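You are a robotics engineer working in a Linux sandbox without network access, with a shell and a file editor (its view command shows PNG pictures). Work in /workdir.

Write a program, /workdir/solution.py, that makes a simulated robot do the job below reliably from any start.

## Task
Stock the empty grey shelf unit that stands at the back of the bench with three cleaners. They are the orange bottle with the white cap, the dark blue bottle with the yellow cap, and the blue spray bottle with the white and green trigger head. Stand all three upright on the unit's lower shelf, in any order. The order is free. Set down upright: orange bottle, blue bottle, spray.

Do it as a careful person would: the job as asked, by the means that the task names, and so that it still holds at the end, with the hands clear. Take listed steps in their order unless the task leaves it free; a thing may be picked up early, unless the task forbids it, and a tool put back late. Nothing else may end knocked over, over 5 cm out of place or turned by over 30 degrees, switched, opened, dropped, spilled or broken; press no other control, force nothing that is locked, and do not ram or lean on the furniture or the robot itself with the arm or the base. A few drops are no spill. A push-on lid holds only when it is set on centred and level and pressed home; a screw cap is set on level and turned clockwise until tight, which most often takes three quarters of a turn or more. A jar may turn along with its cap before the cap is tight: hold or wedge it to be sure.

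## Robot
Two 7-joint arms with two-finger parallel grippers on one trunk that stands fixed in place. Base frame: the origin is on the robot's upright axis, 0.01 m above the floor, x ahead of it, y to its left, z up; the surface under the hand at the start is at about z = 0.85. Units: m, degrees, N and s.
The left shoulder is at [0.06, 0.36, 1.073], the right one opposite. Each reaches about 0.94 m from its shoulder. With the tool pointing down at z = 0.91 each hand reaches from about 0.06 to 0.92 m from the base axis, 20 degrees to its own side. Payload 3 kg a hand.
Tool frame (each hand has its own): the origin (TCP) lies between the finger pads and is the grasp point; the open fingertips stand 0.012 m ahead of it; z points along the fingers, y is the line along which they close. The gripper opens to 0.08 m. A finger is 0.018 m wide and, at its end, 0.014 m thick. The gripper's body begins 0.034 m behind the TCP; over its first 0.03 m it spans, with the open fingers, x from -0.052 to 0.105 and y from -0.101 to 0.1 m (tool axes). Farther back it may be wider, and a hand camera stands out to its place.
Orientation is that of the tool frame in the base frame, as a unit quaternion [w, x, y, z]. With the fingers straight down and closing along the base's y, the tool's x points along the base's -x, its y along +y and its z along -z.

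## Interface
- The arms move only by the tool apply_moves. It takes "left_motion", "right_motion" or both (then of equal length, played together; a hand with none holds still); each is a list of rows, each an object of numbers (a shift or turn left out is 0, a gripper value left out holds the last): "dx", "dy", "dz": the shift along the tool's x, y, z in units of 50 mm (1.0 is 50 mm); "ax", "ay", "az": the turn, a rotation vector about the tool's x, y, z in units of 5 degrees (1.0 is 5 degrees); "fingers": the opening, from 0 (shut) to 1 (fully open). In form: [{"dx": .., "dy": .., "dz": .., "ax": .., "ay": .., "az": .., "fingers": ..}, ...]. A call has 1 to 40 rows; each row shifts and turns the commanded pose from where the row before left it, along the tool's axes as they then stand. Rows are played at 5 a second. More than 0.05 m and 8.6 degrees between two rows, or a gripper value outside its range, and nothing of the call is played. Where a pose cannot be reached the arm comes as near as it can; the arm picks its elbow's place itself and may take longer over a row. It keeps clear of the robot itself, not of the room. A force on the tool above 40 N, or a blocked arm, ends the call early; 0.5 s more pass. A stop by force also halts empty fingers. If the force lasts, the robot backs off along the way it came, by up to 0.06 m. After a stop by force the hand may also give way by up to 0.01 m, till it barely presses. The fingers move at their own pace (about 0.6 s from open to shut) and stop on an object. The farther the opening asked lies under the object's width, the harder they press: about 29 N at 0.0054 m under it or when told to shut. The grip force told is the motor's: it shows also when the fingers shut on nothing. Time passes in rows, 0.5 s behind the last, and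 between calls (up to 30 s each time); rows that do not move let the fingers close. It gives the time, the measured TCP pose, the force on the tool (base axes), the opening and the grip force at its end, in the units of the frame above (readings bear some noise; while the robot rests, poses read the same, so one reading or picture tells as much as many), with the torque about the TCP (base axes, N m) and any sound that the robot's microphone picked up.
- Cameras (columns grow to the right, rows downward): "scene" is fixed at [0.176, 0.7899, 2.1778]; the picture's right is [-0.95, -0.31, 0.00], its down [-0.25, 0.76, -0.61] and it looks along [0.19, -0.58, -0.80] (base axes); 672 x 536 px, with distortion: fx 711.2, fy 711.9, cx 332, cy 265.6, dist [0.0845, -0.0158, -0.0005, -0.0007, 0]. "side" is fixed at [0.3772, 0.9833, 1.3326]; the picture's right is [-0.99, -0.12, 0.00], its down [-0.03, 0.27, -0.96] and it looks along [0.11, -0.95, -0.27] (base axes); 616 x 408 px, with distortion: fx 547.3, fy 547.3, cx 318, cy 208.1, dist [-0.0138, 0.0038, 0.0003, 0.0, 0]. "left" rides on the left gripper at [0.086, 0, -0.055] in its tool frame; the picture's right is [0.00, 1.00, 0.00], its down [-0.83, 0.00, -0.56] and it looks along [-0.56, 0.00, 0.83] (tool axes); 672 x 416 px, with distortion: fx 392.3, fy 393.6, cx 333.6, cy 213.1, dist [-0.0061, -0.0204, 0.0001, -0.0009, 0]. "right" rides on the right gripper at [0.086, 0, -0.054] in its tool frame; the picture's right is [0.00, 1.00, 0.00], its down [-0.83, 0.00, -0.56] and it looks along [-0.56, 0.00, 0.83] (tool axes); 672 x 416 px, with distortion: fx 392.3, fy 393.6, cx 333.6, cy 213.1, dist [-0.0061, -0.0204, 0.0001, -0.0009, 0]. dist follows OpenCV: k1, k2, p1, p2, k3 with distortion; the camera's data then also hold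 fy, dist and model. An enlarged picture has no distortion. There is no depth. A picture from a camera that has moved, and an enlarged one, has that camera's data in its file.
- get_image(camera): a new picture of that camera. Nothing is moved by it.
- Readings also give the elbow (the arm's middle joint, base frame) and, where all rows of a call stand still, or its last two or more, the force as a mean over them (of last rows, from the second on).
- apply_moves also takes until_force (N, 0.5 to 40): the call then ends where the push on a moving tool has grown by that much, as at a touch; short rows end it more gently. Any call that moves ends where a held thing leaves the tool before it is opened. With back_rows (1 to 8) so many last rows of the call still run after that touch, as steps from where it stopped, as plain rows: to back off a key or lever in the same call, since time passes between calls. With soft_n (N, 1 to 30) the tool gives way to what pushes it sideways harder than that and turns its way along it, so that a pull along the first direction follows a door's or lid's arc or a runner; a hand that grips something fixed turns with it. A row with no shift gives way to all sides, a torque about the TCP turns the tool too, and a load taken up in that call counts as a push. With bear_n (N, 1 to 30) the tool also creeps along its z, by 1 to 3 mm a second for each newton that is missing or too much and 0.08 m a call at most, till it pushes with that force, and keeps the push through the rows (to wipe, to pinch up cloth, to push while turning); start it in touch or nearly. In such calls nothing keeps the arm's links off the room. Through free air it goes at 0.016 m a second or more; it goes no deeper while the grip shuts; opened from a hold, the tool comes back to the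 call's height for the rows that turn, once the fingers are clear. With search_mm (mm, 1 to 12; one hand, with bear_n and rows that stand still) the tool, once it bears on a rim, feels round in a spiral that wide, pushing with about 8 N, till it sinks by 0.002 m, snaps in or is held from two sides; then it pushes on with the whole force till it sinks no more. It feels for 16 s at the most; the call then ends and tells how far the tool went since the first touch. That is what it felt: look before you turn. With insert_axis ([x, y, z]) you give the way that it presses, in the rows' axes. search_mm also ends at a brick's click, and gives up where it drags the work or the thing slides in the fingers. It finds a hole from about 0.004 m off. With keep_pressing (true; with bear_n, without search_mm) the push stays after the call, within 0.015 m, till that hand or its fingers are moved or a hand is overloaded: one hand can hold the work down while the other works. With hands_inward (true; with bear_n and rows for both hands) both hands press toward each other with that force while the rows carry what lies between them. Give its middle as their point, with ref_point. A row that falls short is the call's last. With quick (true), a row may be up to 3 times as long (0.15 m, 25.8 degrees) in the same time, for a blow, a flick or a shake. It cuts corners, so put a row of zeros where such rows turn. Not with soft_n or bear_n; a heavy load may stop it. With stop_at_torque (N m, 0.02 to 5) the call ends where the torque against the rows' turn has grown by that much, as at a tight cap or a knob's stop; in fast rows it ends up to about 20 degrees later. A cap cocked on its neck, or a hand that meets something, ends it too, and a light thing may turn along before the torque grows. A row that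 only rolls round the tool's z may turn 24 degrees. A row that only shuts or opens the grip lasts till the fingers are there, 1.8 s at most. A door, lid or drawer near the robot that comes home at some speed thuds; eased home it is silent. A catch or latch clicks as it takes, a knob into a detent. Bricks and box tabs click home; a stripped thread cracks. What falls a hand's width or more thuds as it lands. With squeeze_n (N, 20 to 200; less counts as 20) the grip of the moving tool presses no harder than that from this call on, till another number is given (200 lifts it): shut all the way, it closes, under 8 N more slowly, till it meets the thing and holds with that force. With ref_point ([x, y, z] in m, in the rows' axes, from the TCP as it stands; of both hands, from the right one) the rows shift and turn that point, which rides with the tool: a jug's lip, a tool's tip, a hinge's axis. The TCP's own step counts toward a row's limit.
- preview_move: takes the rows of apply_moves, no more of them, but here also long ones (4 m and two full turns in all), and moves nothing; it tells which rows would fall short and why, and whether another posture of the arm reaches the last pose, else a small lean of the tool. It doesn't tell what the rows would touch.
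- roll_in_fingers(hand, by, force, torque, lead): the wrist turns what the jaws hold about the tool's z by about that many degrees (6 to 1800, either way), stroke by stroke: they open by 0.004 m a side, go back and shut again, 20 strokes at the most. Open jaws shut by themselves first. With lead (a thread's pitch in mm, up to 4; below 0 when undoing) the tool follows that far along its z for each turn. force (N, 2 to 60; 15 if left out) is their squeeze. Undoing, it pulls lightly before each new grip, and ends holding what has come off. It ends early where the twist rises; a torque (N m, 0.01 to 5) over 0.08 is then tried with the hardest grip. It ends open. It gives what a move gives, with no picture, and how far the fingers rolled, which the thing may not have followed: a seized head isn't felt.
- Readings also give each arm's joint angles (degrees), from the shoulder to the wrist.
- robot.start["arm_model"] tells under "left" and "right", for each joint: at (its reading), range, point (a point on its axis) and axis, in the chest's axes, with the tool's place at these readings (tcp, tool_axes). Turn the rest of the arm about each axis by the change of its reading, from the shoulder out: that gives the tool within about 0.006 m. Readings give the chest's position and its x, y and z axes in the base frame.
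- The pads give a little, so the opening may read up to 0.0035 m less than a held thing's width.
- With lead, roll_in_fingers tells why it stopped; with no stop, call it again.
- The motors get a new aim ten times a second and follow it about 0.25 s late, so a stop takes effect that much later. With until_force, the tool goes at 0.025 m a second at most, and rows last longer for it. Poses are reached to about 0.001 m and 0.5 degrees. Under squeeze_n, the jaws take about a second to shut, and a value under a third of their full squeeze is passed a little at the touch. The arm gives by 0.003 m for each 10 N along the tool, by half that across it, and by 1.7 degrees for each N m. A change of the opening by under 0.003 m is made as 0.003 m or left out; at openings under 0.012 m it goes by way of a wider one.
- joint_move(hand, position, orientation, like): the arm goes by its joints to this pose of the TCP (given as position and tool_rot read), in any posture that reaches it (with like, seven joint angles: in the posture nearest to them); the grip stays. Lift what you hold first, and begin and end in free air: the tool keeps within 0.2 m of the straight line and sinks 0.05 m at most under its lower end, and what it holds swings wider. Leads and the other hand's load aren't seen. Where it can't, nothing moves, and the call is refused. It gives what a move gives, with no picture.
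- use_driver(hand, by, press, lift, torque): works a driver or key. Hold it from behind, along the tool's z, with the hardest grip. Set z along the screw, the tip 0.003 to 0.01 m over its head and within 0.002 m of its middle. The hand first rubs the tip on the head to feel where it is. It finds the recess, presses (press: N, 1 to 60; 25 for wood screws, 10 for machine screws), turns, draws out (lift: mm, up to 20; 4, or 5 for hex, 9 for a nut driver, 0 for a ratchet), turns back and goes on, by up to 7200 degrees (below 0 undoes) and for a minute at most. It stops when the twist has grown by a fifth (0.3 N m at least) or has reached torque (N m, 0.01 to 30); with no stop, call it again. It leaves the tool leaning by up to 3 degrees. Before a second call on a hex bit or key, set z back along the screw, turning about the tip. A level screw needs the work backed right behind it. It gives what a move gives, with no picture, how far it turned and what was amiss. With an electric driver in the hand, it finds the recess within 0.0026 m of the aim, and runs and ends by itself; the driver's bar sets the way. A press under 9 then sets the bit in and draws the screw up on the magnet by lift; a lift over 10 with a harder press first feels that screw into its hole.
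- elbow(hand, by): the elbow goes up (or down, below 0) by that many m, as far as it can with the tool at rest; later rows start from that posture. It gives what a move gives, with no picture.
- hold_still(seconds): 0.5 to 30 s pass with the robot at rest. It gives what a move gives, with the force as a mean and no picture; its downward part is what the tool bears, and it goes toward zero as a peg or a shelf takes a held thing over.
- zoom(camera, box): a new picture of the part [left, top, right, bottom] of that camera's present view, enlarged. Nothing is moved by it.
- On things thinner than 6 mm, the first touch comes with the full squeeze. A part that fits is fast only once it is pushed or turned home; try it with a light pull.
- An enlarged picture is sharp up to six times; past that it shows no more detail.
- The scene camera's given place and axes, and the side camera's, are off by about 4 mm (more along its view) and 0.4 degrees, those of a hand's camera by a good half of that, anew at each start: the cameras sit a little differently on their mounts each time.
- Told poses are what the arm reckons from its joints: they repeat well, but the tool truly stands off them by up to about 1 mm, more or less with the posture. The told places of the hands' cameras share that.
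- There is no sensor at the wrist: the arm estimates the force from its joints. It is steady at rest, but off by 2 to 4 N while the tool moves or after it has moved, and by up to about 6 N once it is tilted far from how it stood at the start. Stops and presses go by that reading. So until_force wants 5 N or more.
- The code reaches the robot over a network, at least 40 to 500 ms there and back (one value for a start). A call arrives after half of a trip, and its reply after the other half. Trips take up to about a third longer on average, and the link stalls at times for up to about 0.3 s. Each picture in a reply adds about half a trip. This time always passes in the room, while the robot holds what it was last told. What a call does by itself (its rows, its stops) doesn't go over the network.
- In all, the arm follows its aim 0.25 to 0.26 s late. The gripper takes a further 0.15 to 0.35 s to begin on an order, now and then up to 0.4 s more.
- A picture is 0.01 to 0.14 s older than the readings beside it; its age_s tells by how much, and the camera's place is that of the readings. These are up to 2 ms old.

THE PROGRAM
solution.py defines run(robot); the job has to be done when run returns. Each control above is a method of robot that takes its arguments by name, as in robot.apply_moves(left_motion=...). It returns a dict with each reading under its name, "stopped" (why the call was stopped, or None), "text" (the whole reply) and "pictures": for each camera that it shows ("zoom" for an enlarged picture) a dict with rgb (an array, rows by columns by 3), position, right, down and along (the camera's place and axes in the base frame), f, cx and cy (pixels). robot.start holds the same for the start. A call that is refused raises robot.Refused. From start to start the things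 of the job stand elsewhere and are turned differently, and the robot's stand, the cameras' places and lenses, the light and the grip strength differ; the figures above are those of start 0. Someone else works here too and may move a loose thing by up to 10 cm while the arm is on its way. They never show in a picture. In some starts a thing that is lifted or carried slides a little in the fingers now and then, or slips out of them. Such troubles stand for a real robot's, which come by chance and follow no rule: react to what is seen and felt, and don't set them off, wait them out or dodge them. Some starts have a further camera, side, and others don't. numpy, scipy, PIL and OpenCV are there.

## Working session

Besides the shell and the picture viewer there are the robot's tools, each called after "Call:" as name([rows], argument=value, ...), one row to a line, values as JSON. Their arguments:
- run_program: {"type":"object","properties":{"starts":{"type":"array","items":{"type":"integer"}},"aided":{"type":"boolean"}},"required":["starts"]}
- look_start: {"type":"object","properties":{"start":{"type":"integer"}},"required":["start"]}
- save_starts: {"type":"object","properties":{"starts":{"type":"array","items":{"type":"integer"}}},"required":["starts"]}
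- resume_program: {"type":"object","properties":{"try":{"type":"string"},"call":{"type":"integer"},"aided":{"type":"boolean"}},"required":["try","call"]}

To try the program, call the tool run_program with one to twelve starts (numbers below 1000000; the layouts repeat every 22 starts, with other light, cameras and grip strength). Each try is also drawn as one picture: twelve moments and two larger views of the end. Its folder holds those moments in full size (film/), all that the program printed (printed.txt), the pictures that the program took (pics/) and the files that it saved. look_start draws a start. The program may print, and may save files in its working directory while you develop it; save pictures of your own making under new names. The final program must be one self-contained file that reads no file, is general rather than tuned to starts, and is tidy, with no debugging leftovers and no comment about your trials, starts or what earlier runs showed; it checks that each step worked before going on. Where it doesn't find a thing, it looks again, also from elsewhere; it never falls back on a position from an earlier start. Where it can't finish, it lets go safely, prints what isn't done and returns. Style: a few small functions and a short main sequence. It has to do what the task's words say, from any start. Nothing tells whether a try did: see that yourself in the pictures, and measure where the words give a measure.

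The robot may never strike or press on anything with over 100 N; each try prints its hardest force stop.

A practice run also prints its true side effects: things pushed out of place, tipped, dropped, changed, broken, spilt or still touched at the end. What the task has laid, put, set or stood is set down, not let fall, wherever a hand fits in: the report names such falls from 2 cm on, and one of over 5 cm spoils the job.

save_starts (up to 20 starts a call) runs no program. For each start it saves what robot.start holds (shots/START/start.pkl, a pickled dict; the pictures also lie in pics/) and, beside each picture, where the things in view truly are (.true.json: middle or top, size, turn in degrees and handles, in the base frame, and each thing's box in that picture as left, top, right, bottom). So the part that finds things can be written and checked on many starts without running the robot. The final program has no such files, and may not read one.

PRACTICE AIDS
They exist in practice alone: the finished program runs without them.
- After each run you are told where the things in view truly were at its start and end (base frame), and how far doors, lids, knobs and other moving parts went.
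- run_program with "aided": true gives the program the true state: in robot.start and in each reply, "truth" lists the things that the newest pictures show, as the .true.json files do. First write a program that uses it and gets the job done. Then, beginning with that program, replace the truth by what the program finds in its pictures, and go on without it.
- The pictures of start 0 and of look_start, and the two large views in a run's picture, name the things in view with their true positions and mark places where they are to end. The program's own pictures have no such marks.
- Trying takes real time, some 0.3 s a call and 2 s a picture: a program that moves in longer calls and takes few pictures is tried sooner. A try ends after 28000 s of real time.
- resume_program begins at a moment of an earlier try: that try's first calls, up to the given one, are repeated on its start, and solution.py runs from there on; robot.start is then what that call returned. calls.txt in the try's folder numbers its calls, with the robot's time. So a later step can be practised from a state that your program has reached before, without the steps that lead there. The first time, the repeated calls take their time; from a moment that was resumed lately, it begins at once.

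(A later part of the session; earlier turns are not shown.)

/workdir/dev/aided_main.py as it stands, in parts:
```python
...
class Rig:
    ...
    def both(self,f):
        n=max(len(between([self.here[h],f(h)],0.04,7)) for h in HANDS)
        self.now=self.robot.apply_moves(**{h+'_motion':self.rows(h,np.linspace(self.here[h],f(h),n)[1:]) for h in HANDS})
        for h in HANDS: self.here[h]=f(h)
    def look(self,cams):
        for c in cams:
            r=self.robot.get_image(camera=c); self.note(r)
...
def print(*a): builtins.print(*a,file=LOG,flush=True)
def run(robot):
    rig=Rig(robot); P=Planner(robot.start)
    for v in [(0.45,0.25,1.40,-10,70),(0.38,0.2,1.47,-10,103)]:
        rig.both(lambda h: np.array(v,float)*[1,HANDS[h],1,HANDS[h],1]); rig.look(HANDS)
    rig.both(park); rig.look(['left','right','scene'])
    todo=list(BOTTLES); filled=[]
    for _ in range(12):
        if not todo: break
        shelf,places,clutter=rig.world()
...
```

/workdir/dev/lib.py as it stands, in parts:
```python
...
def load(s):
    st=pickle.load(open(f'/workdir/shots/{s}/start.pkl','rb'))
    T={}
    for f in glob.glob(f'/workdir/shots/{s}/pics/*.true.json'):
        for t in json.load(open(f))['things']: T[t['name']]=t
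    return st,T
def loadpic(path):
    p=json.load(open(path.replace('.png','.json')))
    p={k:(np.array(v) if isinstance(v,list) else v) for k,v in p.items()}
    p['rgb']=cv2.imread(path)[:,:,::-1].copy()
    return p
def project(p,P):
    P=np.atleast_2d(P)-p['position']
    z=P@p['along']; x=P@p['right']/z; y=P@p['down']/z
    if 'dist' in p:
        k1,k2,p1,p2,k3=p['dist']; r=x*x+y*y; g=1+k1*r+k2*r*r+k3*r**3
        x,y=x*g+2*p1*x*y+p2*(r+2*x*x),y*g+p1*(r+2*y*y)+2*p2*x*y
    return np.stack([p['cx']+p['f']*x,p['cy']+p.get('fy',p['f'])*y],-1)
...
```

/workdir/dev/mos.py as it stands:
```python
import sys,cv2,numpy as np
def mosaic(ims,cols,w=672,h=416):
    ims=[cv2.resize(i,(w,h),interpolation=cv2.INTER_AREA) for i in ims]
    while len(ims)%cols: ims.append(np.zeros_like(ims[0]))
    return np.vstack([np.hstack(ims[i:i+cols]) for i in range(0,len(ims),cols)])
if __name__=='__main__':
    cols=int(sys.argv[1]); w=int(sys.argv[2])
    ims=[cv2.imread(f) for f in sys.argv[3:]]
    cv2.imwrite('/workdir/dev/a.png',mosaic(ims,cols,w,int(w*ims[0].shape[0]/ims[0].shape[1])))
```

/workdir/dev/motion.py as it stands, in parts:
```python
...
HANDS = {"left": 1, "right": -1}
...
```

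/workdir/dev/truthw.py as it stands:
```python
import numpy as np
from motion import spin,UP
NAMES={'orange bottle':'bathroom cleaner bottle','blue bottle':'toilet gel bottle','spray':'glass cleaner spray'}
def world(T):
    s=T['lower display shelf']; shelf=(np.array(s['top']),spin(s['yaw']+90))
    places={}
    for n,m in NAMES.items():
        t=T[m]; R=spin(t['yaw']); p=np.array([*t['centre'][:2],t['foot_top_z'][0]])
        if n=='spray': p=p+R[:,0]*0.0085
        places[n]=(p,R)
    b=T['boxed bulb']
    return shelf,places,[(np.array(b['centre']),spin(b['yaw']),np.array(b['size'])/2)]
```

View /workdir/dev/b.png

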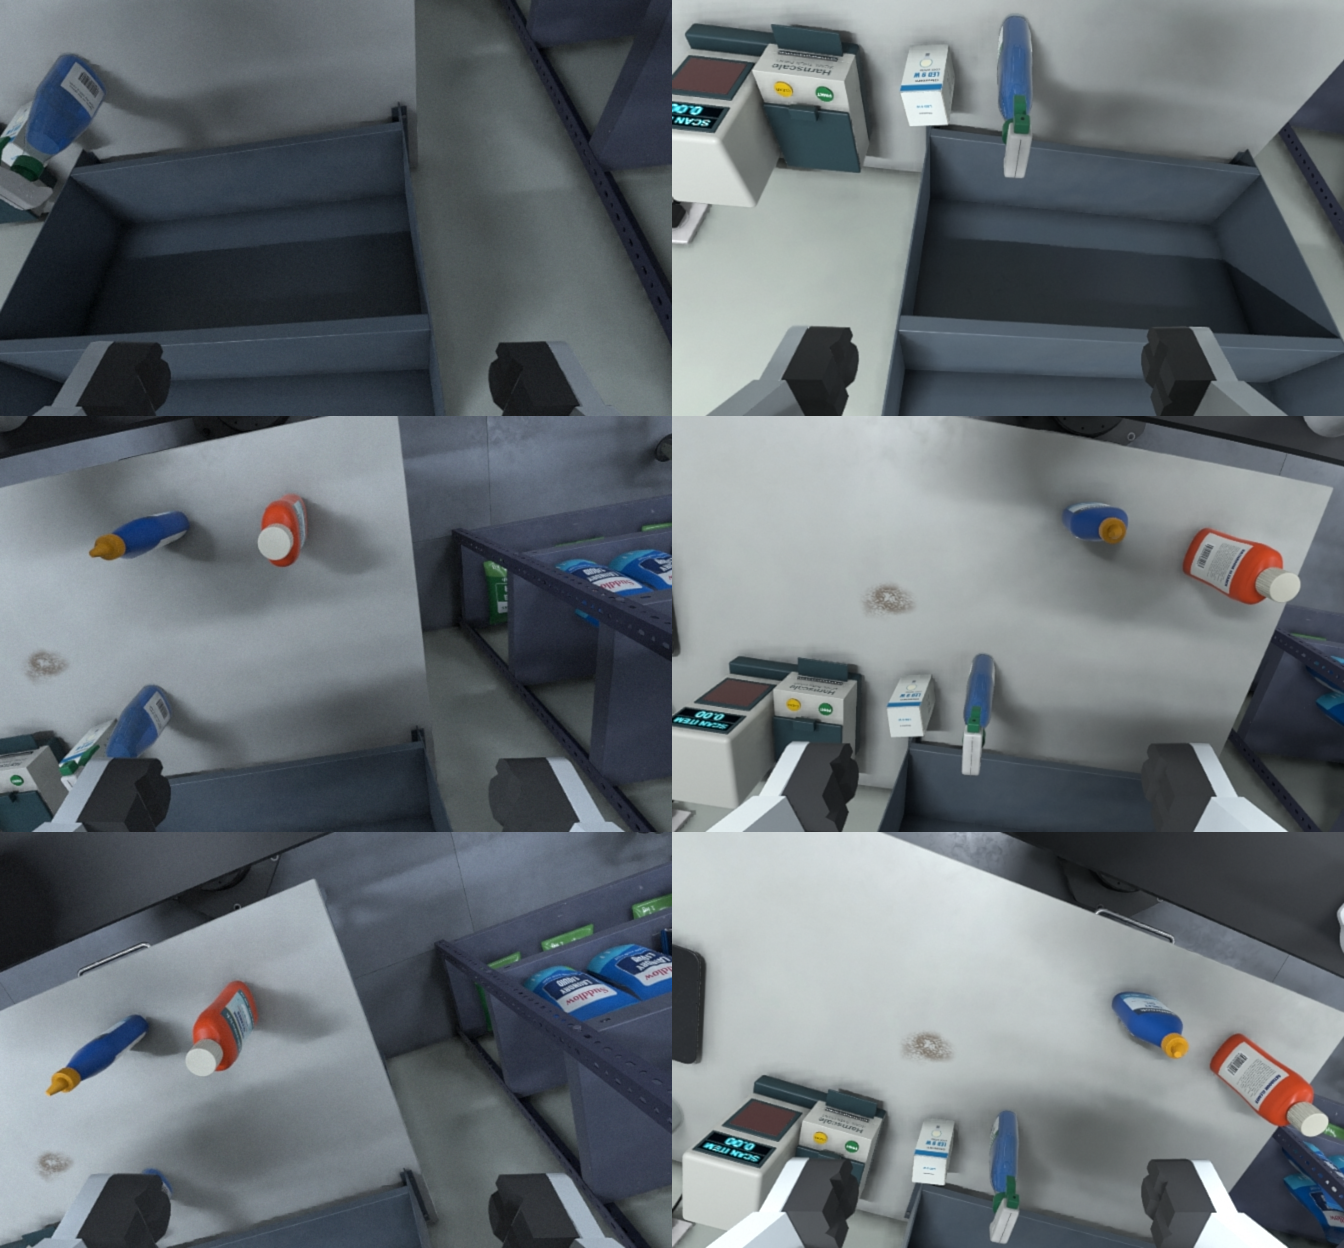

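View /workdir/dev/a.png

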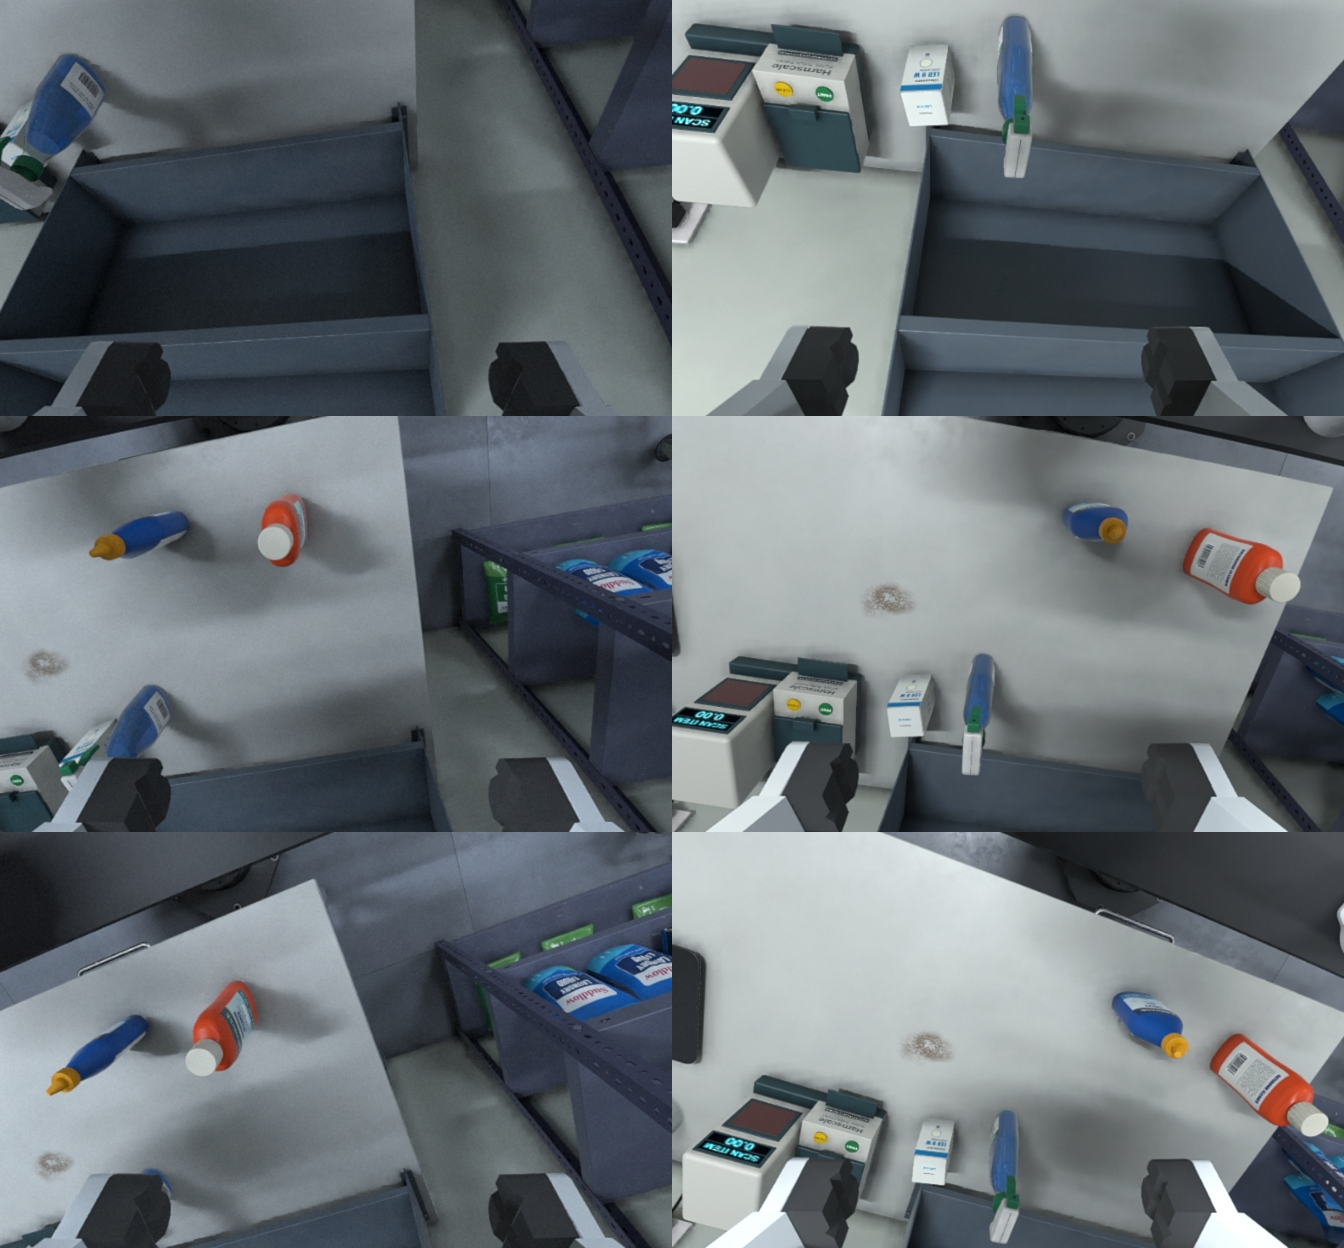

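```bash
cd /workdir; cat > dev/collect_main.py <<'E'

import json
SURVEY=[(0.38,0.2,1.47,-10,103),(0.42,0.22,1.42,-18,72)]
def run(robot):
    rig=Rig(robot); out=[]
    for v in SURVEY:
        rig.both(lambda h: np.array(v,float)*[1,HANDS[h],1,HANDS[h],1])
        rig.robot.hold_still(seconds=0.5); rig.look(HANDS)
    json.dump(rig.T,open('truth.json','w'))
E
python3 - <<'E'
a=open('/workdir/dev/aided_main.py').read()
a=a[:a.index('def run(robot)')]
open('/workdir/solution.py','w').write(open('/workdir/dev/motion.py').read()+a+open('/workdir/dev/collect_main.py').read())
E
grep -c . solution.py; python3 -c "
import json;T=json.load(open('/workdir/shots/8/pics/000_scene.true.json'))
for t in T['things']: print(t)" | cut -c1-330
```

```text
299
{'name': 'bathroom cleaner bottle', 'centre': [0.371, 0.136, 0.976], 'size': [0.086, 0.045, 0.226], 'yaw': 174.0, 'tilt': 0, 'foot_top_z': [0.863, 1.089], 'box': [245, 246, 288, 325]}
{'name': 'lower display shelf', 'top': [0.891, -0.006, 0.933], 'size': [0.58, 0.15], 'yaw': -89.0}
{'name': 'toilet gel bottle', 'centre': [0.347, -0.073, 0.957], 'size': [0.08, 0.045, 0.188], 'yaw': -76.0, 'tilt': 0, 'foot_top_z': [0.863, 1.051], 'box': [247, 325, 277, 403]}
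{'name': 'glass cleaner spray', 'centre': [0.658, -0.2, 0.992], 'size': [0.101, 0.048, 0.258], 'yaw': 5.0, 'tilt': 0, 'foot_top_z': [0.863, 1.121], 'box': [412, 314, 470, 430]}
{'name': 'front glass spray trigger', 'centre': [0.627, -0.202, 1.076], 'handles': [[0.62, -0.203, 1.071]], 'moves': 'turns', 'axis': [0.09, -1.0, 0.0], 'pivot': [0.631, -0.202, 1.099], 'now': -0.0, 'shut_open': [0.0, 20.0], 'box': [419, 332, 429, 353]}
{'name': 'bathroom cleaner cap', 'centre': [0.371, 0.136, 1.078], 'size': [0.037, 0.037, 0.03], 'yaw': 174.0, 'tilt': 0, 'foot_top_z': [1.063, 1.093], 'box': [254, 229, 273, 251]}
{'name': 'toilet gel cap', 'centre': [0.347, -0.073, 1.058], 'size': [0.03, 0.03, 0.041], 'yaw': -76.0, 'tilt': 0, 'foot_top_z': [1.038, 1.078], 'box': [250, 307, 267, 327]}
{'name': 'print key', 'centre': [0.731, -0.458, 0.965], 'handles': [[0.731, -0.458, 0.967]], 'moves': 'slides', 'axis': [0.0, 0.0, -1.0], 'now': -0.0, 'shut_open': [0.0, 0.002], 'box': [517, 494, 534, 509]}
{'name': 'boxed bulb', 'centre': [0.723, -0.318, 0.921], 'size': [0.06, 0.06, 0.115], 'yaw': -77.0, 'tilt': 0, 'foot_top_z': [0.863, 0.978], 'box': [460, 408, 518, 487]}
{'name': 'clear key', 'centre': [0.732, -0.513, 0.965], 'handles': [[0.732, -0.513, 0.967]], 'moves': 'slides', 'axis': [0.0, 0.0, -1.0], 'now': -0.0, 'shut_open': [0.0, 0.002], 'box': [531, 526, 548, 540]}
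{'name': 'labeller roll lid', 'centre': [0.818, -0.487, 0.969], 'handles': [[0.757, -0.488, 0.98]], 'moves': 'turns', 'axis': [-0.01, 1.0, 0.0], 'pivot': [0.885, -0.486, 0.968], 'now': -0.0, 'shut_open': [0.0, 105.0], 'box': [535, 471, 634, 536]}
```

Call:
run_program(starts=[1,4,10,11,16,17,18,19,20,21], aided=true)

```text
start 1: the program ran to its end; ended at 8 s after 8 calls; force stops 0; side effects: none; picture: runs/009_start1/film.png
truly, at the start (base frame, m): bathroom cleaner bottle middle [0.392, 0.109, 0.969], turned -4.0 degrees; lower display shelf top [0.925, -0.073, 0.926], turned -92.0 degrees; toilet gel bottle middle [0.393, 0.014, 0.95], turned 67.0 degrees; glass cleaner spray middle [0.753, -0.088, 0.985], turned 10.0 degrees; front glass spray trigger middle [0.722, -0.093, 1.07], turned to -0.0 degrees (shut 0.0, open 20.0); bathroom cleaner cap middle [0.392, 0.109, 1.071], turned -4.0 degrees; boxed bulb middle [0.716, -0.311, 0.914], turned -80.0 degrees; print key middle [0.743, -0.517, 0.958], slid to -0.0 (shut 0.0, open 0.002); toilet gel cap middle [0.393, 0.014, 1.051], turned 67.0 degrees; clear key middle [0.741, -0.572, 0.958], slid to -0.0 (shut 0.0, open 0.002); labeller roll lid middle [0.828, -0.55, 0.962], turned to -0.0 degrees (shut 0.0, open 105.0)
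truly, at the end (base frame, m): bathroom cleaner bottle middle [0.392, 0.109, 0.969], turned -4.0 degrees; lower display shelf top [0.925, -0.073, 0.926], turned -92.0 degrees; toilet gel bottle middle [0.393, 0.014, 0.95], turned 67.0 degrees; glass cleaner spray middle [0.753, -0.088, 0.985], turned 10.0 degrees; bathroom cleaner cap middle [0.392, 0.109, 1.071], turned -4.0 degrees; toilet gel cap middle [0.393, 0.014, 1.051], turned 67.0 degrees
truly, parts that move: front glass spray trigger turns from 0 (shut) to 20 (open) degrees: -0 at the start, -0 to -0 on the way, -0 at the end; print key slides from 0 (shut) to 2 (open) mm: -0 at the start, -0 to -0 on the way, -0 at the end; clear key slides from 0 (shut) to 2 (open) mm: -0 at the start, -0 to -0 on the way, -0 at the end; labeller roll lid turns from 0 (shut) to 105 (open) degrees: -0 at the start, -0 to -0 on the way, -0 at the end

start 4: the program ran to its end; ended at 7 s after 8 calls; force stops 0; side effects: none; picture: runs/009_start4/film.png
truly, at the start (base frame, m): bathroom cleaner bottle middle [0.406, 0.186, 0.963], turned 54.0 degrees; lower display shelf top [0.889, 0.05, 0.92], turned -88.0 degrees; toilet gel bottle middle [0.529, -0.272, 0.944], turned 107.0 degrees; glass cleaner spray middle [0.741, 0.005, 0.979], turned -96.0 degrees; bathroom cleaner cap middle [0.406, 0.186, 1.065], turned 54.0 degrees; toilet gel cap middle [0.529, -0.272, 1.045], turned 107.0 degrees; front glass spray trigger middle [0.744, 0.036, 1.064], turned to -0.0 degrees (shut 0.0, open 20.0); boxed bulb middle [0.695, -0.203, 0.908], turned -76.0 degrees
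truly, at the end (base frame, m): bathroom cleaner bottle middle [0.406, 0.186, 0.963], turned 54.0 degrees; lower display shelf top [0.889, 0.05, 0.92], turned -88.0 degrees; toilet gel bottle middle [0.529, -0.272, 0.944], turned 107.0 degrees; glass cleaner spray middle [0.741, 0.005, 0.979], turned -96.0 degrees; bathroom cleaner cap middle [0.406, 0.186, 1.065], turned 54.0 degrees; toilet gel cap middle [0.529, -0.272, 1.045], turned 107.0 degrees
truly, parts that move: front glass spray trigger turns from 0 (shut) to 20 (open) degrees: -0 at the start, -0 to -0 on the way, -0 at the end

start 10: the program ran to its end; ended at 8 s after 8 calls; force stops 0; side effects: none; picture: runs/009_start10/film.png
truly, at the start (base frame, m): bathroom cleaner bottle middle [0.338, 0.187, 0.971], turned -24.0 degrees; lower display shelf top [0.888, 0.083, 0.928], turned -90.0 degrees; toilet gel bottle middle [0.483, 0.116, 0.952], turned -144.0 degrees; glass cleaner spray middle [0.698, 0.13, 0.987], turned -101.0 degrees; bathroom cleaner cap middle [0.338, 0.187, 1.073], turned -24.0 degrees; toilet gel cap middle [0.483, 0.116, 1.053], turned -144.0 degrees; front glass spray trigger middle [0.704, 0.161, 1.072], turned to -0.0 degrees (shut 0.0, open 20.0); boxed bulb middle [0.69, -0.161, 0.916], turned -78.0 degrees
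truly, at the end (base frame, m): bathroom cleaner bottle middle [0.338, 0.187, 0.971], turned -24.0 degrees; lower display shelf top [0.888, 0.083, 0.928], turned -90.0 degrees; toilet gel bottle middle [0.483, 0.116, 0.952], turned -144.0 degrees; glass cleaner spray middle [0.698, 0.13, 0.987], turned -101.0 degrees; bathroom cleaner cap middle [0.338, 0.187, 1.073], turned -24.0 degrees; toilet gel cap middle [0.483, 0.116, 1.053], turned -144.0 degrees
truly, parts that move: front glass spray trigger turns from 0 (shut) to 20 (open) degrees: -0 at the start, -0 to -0 on the way, -0 at the end

start 11: the program ran to its end; ended at 9 s after 8 calls; force stops 0; side effects: none; picture: runs/009_start11/film.png
truly, at the start (base frame, m): bathroom cleaner bottle middle [0.444, 0.232, 0.983], turned -98.0 degrees; lower display shelf top [0.932, 0.112, 0.94], turned -90.0 degrees; toilet gel bottle middle [0.534, -0.208, 0.964], turned -24.0 degrees; glass cleaner spray middle [0.574, 0.181, 0.999], turned -77.0 degrees; front glass spray trigger middle [0.567, 0.212, 1.083], turned to -0.0 degrees (shut 0.0, open 20.0); bathroom cleaner cap middle [0.444, 0.232, 1.084], turned -98.0 degrees; toilet gel cap middle [0.534, -0.208, 1.065], turned -24.0 degrees; boxed bulb middle [0.694, -0.196, 0.927], turned -78.0 degrees; print key middle [0.763, -0.336, 0.972], slid to -0.0 (shut 0.0, open 0.002); clear key middle [0.762, -0.391, 0.972], slid to -0.0 (shut 0.0, open 0.002); labeller roll lid middle [0.849, -0.367, 0.976], turned to -0.0 degrees (shut 0.0, open 105.0)
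truly, at the end (base frame, m): bathroom cleaner bottle middle [0.444, 0.232, 0.983], turned -98.0 degrees; lower display shelf top [0.932, 0.112, 0.94], turned -90.0 degrees; toilet gel bottle middle [0.534, -0.208, 0.964], turned -24.0 degrees; glass cleaner spray middle [0.574, 0.181, 0.999], turned -77.0 degrees; bathroom cleaner cap middle [0.444, 0.232, 1.084], turned -98.0 degrees; front glass spray trigger middle [0.567, 0.212, 1.083], turned to -0.0 degrees (shut 0.0, open 20.0); toilet gel cap middle [0.534, -0.208, 1.065], turned -24.0 degrees
truly, parts that move: front glass spray trigger turns from 0 (shut) to 20 (open) degrees: -0 at the start, -0 to -0 on the way, -0 at the end; print key slides from 0 (shut) to 2 (open) mm: -0 at the start, -0 to -0 on the way, -0 at the end; clear key slides from 0 (shut) to 2 (open) mm: -0 at the start, -0 to -0 on the way, -0 at the end; labeller roll lid turns from 0 (shut) to 105 (open) degrees: -0 at the start, -0 to -0 on the way, -0 at the end

start 16: the program ran to its end; ended at 8 s after 8 calls; force stops 0; side effects: none; picture: runs/009_start16/film.png
truly, at the start (base frame, m): bathroom cleaner bottle middle [0.4, 0.064, 0.981], turned 36.0 degrees; lower display shelf top [0.92, -0.002, 0.938], turned -85.0 degrees; toilet gel bottle middle [0.335, -0.176, 0.962], turned 57.0 degrees; glass cleaner spray middle [0.457, -0.258, 0.997], turned 66.0 degrees; front glass spray trigger middle [0.444, -0.287, 1.081], turned to -0.0 degrees (shut 0.0, open 20.0); bathroom cleaner cap middle [0.4, 0.064, 1.082], turned 36.0 degrees; toilet gel cap middle [0.335, -0.176, 1.063], turned 57.0 degrees; boxed bulb middle [0.776, -0.326, 0.925], turned -73.0 degrees
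truly, at the end (base frame, m): bathroom cleaner bottle middle [0.4, 0.064, 0.981], turned 36.0 degrees; lower display shelf top [0.92, -0.002, 0.938], turned -85.0 degrees; toilet gel bottle middle [0.335, -0.176, 0.962], turned 57.0 degrees; glass cleaner spray middle [0.457, -0.258, 0.997], turned 66.0 degrees; front glass spray trigger middle [0.444, -0.287, 1.081], turned to -0.0 degrees (shut 0.0, open 20.0); bathroom cleaner cap middle [0.4, 0.064, 1.082], turned 36.0 degrees; toilet gel cap middle [0.335, -0.176, 1.063], turned 57.0 degrees
truly, parts that move: front glass spray trigger turns from 0 (shut) to 20 (open) degrees: -0 at the start, -0 to -0 on the way, -0 at the end

start 17: the program ran to its end; ended at 9 s after 8 calls; force stops 0; side effects: none; picture: runs/009_start17/film.png
truly, at the start (base frame, m): bathroom cleaner bottle middle [0.421, 0.129, 0.98], turned -30.0 degrees; lower display shelf top [0.904, -0.021, 0.937], turned -95.0 degrees; toilet gel bottle middle [0.453, -0.272, 0.961], turned 119.0 degrees; glass cleaner spray middle [0.578, 0.154, 0.996], turned 132.0 degrees; toilet gel cap middle [0.453, -0.272, 1.062], turned 119.0 degrees; front glass spray trigger middle [0.599, 0.131, 1.081], turned to -0.0 degrees (shut 0.0, open 20.0); bathroom cleaner cap middle [0.421, 0.129, 1.082], turned -30.0 degrees; boxed bulb middle [0.68, -0.264, 0.925], turned -83.0 degrees; print key middle [0.697, -0.453, 0.969], slid to -0.0 (shut 0.0, open 0.002); clear key middle [0.691, -0.508, 0.969], slid to -0.0 (shut 0.0, open 0.002); labeller roll lid middle [0.78, -0.491, 0.973], turned to -0.0 degrees (shut 0.0, open 105.0); price labeller middle [0.736, -0.548, 0.975], turned -95.0 degrees
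truly, at the end (base frame, m): bathroom cleaner bottle middle [0.421, 0.129, 0.98], turned -30.0 degrees; lower display shelf top [0.904, -0.021, 0.937], turned -95.0 degrees; toilet gel bottle middle [0.453, -0.272, 0.961], turned 119.0 degrees; glass cleaner spray middle [0.578, 0.154, 0.996], turned 132.0 degrees; bathroom cleaner cap middle [0.421, 0.129, 1.082], turned -30.0 degrees; toilet gel cap middle [0.453, -0.272, 1.062], turned 119.0 degrees; front glass spray trigger middle [0.599, 0.131, 1.081], turned to -0.0 degrees (shut 0.0, open 20.0)
truly, parts that move: front glass spray trigger turns from 0 (shut) to 20 (open) degrees: -0 at the start, -0 to -0 on the way, -0 at the end; print key slides from 0 (shut) to 2 (open) mm: -0 at the start, -0 to -0 on the way, -0 at the end; clear key slides from 0 (shut) to 2 (open) mm: -0 at the start, -0 to -0 on the way, -0 at the end; labeller roll lid turns from 0 (shut) to 105 (open) degrees: -0 at the start, -0 to -0 on the way, -0 at the end

start 18: the program ran to its end; ended at 7 s after 8 calls; force stops 0; side effects: none; picture: runs/009_start18/film.png
truly, at the start (base frame, m): bathroom cleaner bottle middle [0.429, 0.207, 0.97], turned -44.0 degrees; lower display shelf top [0.891, 0.007, 0.927], turned -93.0 degrees; toilet gel bottle middle [0.481, -0.137, 0.951], turned -133.0 degrees; glass cleaner spray middle [0.578, 0.108, 0.986], turned 60.0 degrees; bathroom cleaner cap middle [0.429, 0.207, 1.072], turned -44.0 degrees; toilet gel cap middle [0.481, -0.137, 1.052], turned -133.0 degrees; front glass spray trigger middle [0.562, 0.081, 1.071], turned to -0.0 degrees (shut 0.0, open 20.0); boxed bulb middle [0.679, -0.224, 0.915], turned -81.0 degrees; print key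 middle [0.702, -0.434, 0.959], slid to -0.0 (shut 0.0, open 0.002)
truly, at the end (base frame, m): bathroom cleaner bottle middle [0.429, 0.207, 0.97], turned -44.0 degrees; lower display shelf top [0.891, 0.007, 0.927], turned -93.0 degrees; toilet gel bottle middle [0.481, -0.137, 0.951], turned -133.0 degrees; glass cleaner spray middle [0.578, 0.108, 0.986], turned 60.0 degrees; bathroom cleaner cap middle [0.429, 0.207, 1.072], turned -44.0 degrees; toilet gel cap middle [0.481, -0.137, 1.052], turned -133.0 degrees; front glass spray trigger middle [0.562, 0.081, 1.071], turned to -0.0 degrees (shut 0.0, open 20.0)
truly, parts that move: front glass spray trigger turns from 0 (shut) to 20 (open) degrees: -0 at the start, -0 to -0 on the way, -0 at the end; print key slides from 0 (shut) to 2 (open) mm: -0 at the start, -0 to -0 on the way, -0 at the end

start 19: the program ran to its end; ended at 7 s after 8 calls; force stops 0; side effects: none; picture: runs/009_start19/film.png
truly, at the start (base frame, m): bathroom cleaner bottle middle [0.368, 0.122, 0.969], turned 30.0 degrees; lower display shelf top [0.892, 0.02, 0.926], turned -86.0 degrees; toilet gel bottle middle [0.535, -0.205, 0.95], turned -176.0 degrees; glass cleaner spray middle [0.615, -0.098, 0.985], turned -175.0 degrees; toilet gel cap middle [0.535, -0.205, 1.051], turned -176.0 degrees; front glass spray trigger middle [0.646, -0.095, 1.07], turned to -0.0 degrees (shut 0.0, open 20.0); bathroom cleaner cap middle [0.368, 0.122, 1.071], turned 30.0 degrees; boxed bulb middle [0.711, -0.263, 0.914], turned -74.0 degrees; print key middle [0.758, -0.44, 0.958], slid to -0.0 (shut 0.0, open 0.002); clear key middle [0.762, -0.495, 0.958], slid to -0.0 (shut 0.0, open 0.002);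 labeller roll lid middle [0.846, -0.464, 0.962], turned to -0.0 degrees (shut 0.0, open 105.0)
truly, at the end (base frame, m): bathroom cleaner bottle middle [0.368, 0.122, 0.969], turned 30.0 degrees; lower display shelf top [0.892, 0.02, 0.926], turned -86.0 degrees; toilet gel bottle middle [0.535, -0.205, 0.95], turned -176.0 degrees; glass cleaner spray middle [0.615, -0.098, 0.985], turned -175.0 degrees; bathroom cleaner cap middle [0.368, 0.122, 1.071], turned 30.0 degrees; toilet gel cap middle [0.535, -0.205, 1.051], turned -176.0 degrees; front glass spray trigger middle [0.646, -0.095, 1.07], turned to -0.0 degrees (shut 0.0, open 20.0)
truly, parts that move: front glass spray trigger turns from 0 (shut) to 20 (open) degrees: -0 at the start, -0 to -0 on the way, -0 at the end; print key slides from 0 (shut) to 2 (open) mm: -0 at the start, -0 to -0 on the way, -0 at the end; clear key slides from 0 (shut) to 2 (open) mm: -0 at the start, -0 to -0 on the way, -0 at the end; labeller roll lid turns from 0 (shut) to 105 (open) degrees: -0 at the start, -0 to -0 on the way, -0 at the end

start 20: the program ran to its end; ended at 8 s after 8 calls; force stops 0; side effects: none; picture: runs/009_start20/film.png
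truly, at the start (base frame, m): bathroom cleaner bottle middle [0.395, 0.144, 0.97], turned 121.0 degrees; lower display shelf top [0.894, 0.038, 0.928], turned -83.0 degrees; toilet gel bottle middle [0.456, -0.178, 0.951], turned 136.0 degrees; glass cleaner spray middle [0.66, -0.042, 0.986], turned 169.0 degrees; front glass spray trigger middle [0.691, -0.048, 1.071], turned to -0.0 degrees (shut 0.0, open 20.0); bathroom cleaner cap middle [0.395, 0.144, 1.072], turned 121.0 degrees; toilet gel cap middle [0.456, -0.178, 1.052], turned 136.0 degrees; boxed bulb middle [0.723, -0.225, 0.915], turned -71.0 degrees; print key middle [0.781, -0.428, 0.959], slid to -0.0 (shut 0.0, open 0.002); clear key middle [0.787, -0.483, 0.959], slid to -0.0 (shut 0.0, open 0.002); labeller roll lid middle [0.87, -0.448, 0.963], turned to -0.0 degrees (shut 0.0, open 105.0)
truly, at the end (base frame, m): bathroom cleaner bottle middle [0.395, 0.144, 0.97], turned 121.0 degrees; lower display shelf top [0.894, 0.038, 0.928], turned -83.0 degrees; toilet gel bottle middle [0.456, -0.178, 0.951], turned 136.0 degrees; glass cleaner spray middle [0.66, -0.042, 0.986], turned 169.0 degrees; bathroom cleaner cap middle [0.395, 0.144, 1.072], turned 121.0 degrees; toilet gel cap middle [0.456, -0.178, 1.052], turned 136.0 degrees
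truly, parts that move: front glass spray trigger turns from 0 (shut) to 20 (open) degrees: -0 at the start, -0 to -0 on the way, -0 at the end; print key slides from 0 (shut) to 2 (open) mm: -0 at the start, -0 to -0 on the way, -0 at the end; clear key slides from 0 (shut) to 2 (open) mm: -0 at the start, -0 to -0 on the way, -0 at the end; labeller roll lid turns from 0 (shut) to 105 (open) degrees: -0 at the start, -0 to -0 on the way, -0 at the end

start 21: the program ran to its end; ended at 9 s after 8 calls; force stops 0; side effects: none; picture: runs/009_start21/film.png
truly, at the start (base frame, m): bathroom cleaner bottle middle [0.331, 0.322, 0.98], turned -37.0 degrees; lower display shelf top [0.891, 0.227, 0.937], turned -83.0 degrees; toilet gel bottle middle [0.45, -0.19, 0.961], turned -175.0 degrees; glass cleaner spray middle [0.373, 0.059, 0.996], turned 144.0 degrees; toilet gel cap middle [0.45, -0.19, 1.062], turned -175.0 degrees; bathroom cleaner cap middle [0.331, 0.322, 1.081], turned -37.0 degrees; front glass spray trigger middle [0.398, 0.041, 1.08], turned to -0.0 degrees (shut 0.0, open 20.0); boxed bulb middle [0.694, -0.108, 0.924], turned -71.0 degrees; print key middle [0.778, -0.239, 0.969], slid to -0.0 (shut 0.0, open 0.002); clear key middle [0.785, -0.293, 0.969], slid to -0.0 (shut 0.0, open 0.002); labeller roll lid middle [0.868, -0.259, 0.973], turned to -0.0 degrees (shut 0.0, open 105.0)
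truly, at the end (base frame, m): bathroom cleaner bottle middle [0.331, 0.322, 0.98], turned -37.0 degrees; lower display shelf top [0.891, 0.227, 0.937], turned -83.0 degrees; toilet gel bottle middle [0.45, -0.19, 0.961], turned -175.0 degrees; glass cleaner spray middle [0.373, 0.059, 0.996], turned 144.0 degrees; bathroom cleaner cap middle [0.331, 0.322, 1.081], turned -37.0 degrees; toilet gel cap middle [0.45, -0.19, 1.062], turned -175.0 degrees; front glass spray trigger middle [0.398, 0.041, 1.08], turned to -0.0 degrees (shut 0.0, open 20.0)
truly, parts that move: front glass spray trigger turns from 0 (shut) to 20 (open) degrees: -0 at the start, -0 to -0 on the way, -0 at the end; print key slides from 0 (shut) to 2 (open) mm: -0 at the start, -0 to -0 on the way, -0 at the end; clear key slides from 0 (shut) to 2 (open) mm: -0 at the start, -0 to -0 on the way, -0 at the end; labeller roll lid turns from 0 (shut) to 105 (open) degrees: -0 at the start, -0 to -0 on the way, -0 at the end
```

```bash
cd /workdir/dev; cat > data.py <<'E'
import glob,re,numpy as np
from lib import *
from truthw import world
def sets():
    out=[]
    for d in sorted(glob.glob('/workdir/runs/00[89]_start*'),key=lambda d:int(d.split('start')[1])):
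        s=int(d.split('start')[1])
        f=[p for p in sorted(glob.glob(d+'/pics/*.png')) if re.search(r'(left|right)\.png',p) and '/000_' not in p][:4]
        out.append((s,f))
    return out
def truth(s): return world(load(s)[1])
E
cat > cstat.py <<'E'
from data import *
from motion import spin
import colorsys
def bal(rgb):
    f=cv2.GaussianBlur(rgb,(0,0),0.8).astype(np.float32)
    px=f[:320:4,::4].reshape(-1,3); b=px.min(1)
    ref=np.median(px[b>=np.percentile(b,75)],0)
    return f/ref,ref
acc={}
for s,fs in sets():
    shelf,places,cl=truth(s)
    for f in fs:
        p=loadpic(f); im,ref=bal(p['rgb']); hsv=cv2.cvtColor(im,cv2.COLOR_RGB2HSV)
        acc.setdefault('ref',[]).append(ref)
        pts={'orange':(places['orange bottle'],[(0,0,.02),(0,0,.16),(.03,0,.1),(-.03,0,.1)]),'blue':(places['blue bottle'],[(0,0,.015),(0,0,.12),(0,0,.14)]),'spray':(places['spray'],[(0,0,.015),(0,0,.13),(0,0,.11)]),
          'yellow':(places['blue bottle'],[(0,0,.185)]),'green':(places['spray'],[(0,0,.203)]),'wcap':(places['orange bottle'],[(0,0,.225)]),'whead':(places['spray'],[(0.01,0,.25)]),
          'shelf':(shelf,[(0,0,0),(0,.1,0),(.08,0,.1),(.08,0,.2),(-0.08,0,.32)]),'bench':(shelf,[(-.12,.1,-.07),(-.4,-.35,-.07)]),'carton':(cl[0][:2],[(0.015,0.015,.0575)])}
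        for k,((o,R),P) in pts.items():
            uv=project(p,o+np.array(P)@R.T)
            for u,v in uv:
                if 3<u<668 and 3<v<320: acc.setdefault(k,[]).append(hsv[int(v+.5),int(u+.5)])
np.set_printoptions(precision=2,suppress=True,linewidth=150)
for k,v in acc.items():
    v=np.array(v); 
    if k=='orange': v[:,0]=(v[:,0]+180)%360-180
    print(k,len(v)); print(np.percentile(v,[2,10,25,50,75,90,98],axis=0).T)
E
OMP_NUM_THREADS=1 python3 cstat.py
```

```text
ref 88
[[112.48 133.1  147.   164.5  189.   199.15 227.  ]
 [121.74 133.7  152.5  171.5  191.25 209.6  227.12]
 [119.48 128.   149.75 164.5  187.25 202.6  226.08]]
blue 159
[[ 29.11  34.29 204.28 216.36 219.16 226.55 307.74]
 [  0.01   0.04   0.27   0.68   0.74   0.78   0.82]
 [  0.42   0.49   0.56   0.67   0.82   0.98   1.13]]
yellow 55
[[ 32.83  34.03  35.44  36.63  38.18  41.38 208.32]
 [  0.02   0.59   0.73   0.82   0.85   0.88   0.94]
 [  0.33   0.72   0.77   0.92   1.07   1.26   1.31]]
shelf 176
[[198.62 206.91 210.6  213.17 216.12 218.58 222.14]
 [  0.09   0.14   0.18   0.2    0.22   0.24   0.27]
 [  0.27   0.31   0.34   0.49   0.59   0.67   0.78]]
bench 126
[[ 20.95  92.92 152.31 187.31 216.73 258.24 330.74]
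 [  0.     0.     0.01   0.01   0.02   0.03   0.68]
 [  0.4    0.48   0.59   0.78   0.96   1.08   1.18]]
carton 63
[[ 42.08 137.73 218.49 258.69 293.05 323.71 339.52]
 [  0.01   0.01   0.01   0.01   0.02   0.03   0.07]
 [  0.99   1.1    1.14   1.3    1.4    1.54   1.66]]
orange 181
[[-169.01 -153.46    5.23    8.84   13.46   34.37  126.44]
 [   0.02    0.06    0.11    0.56    0.7     0.76    0.8 ]
 [   0.45    0.63    0.73    0.87    1.11    1.26    1.36]]
spray 210
[[146.37 173.13 209.3  212.24 215.36 217.04 241.75]
 [  0.02   0.04   0.34   0.52   0.58   0.63   0.67]
 [  0.51   0.58   0.64   0.73   0.83   0.91   1.06]]
green 59
[[ 20.65  89.93 143.83 148.45 153.82 196.71 333.25]
 [  0.01   0.01   0.03   0.37   0.6    0.64   0.71]
 [  0.23   0.29   0.4    0.51   0.84   1.09   1.27]]
wcap 45
[[ 25.02  31.83  34.54  40.15  45.27  48.46 303.43]
 [  0.03   0.05   0.06   0.06   0.07   0.08   0.09]
 [  0.83   0.9    1.02   1.11   1.27   1.37   1.42]]
whead 51
[[  5.27  37.85 187.57 266.71 296.19 323.19 349.2 ]
 [  0.     0.     0.01   0.01   0.02   0.02   0.03]
 [  0.72   0.77   0.93   1.14   1.28   1.37   1.5 ]]
```

```bash
cd /workdir/runs; python3 ../dev/mos.py 4 448 009_start{1,4,10,11,21}/pics/00[1-9]_{left,right}.png
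```

```text
(no output)
```

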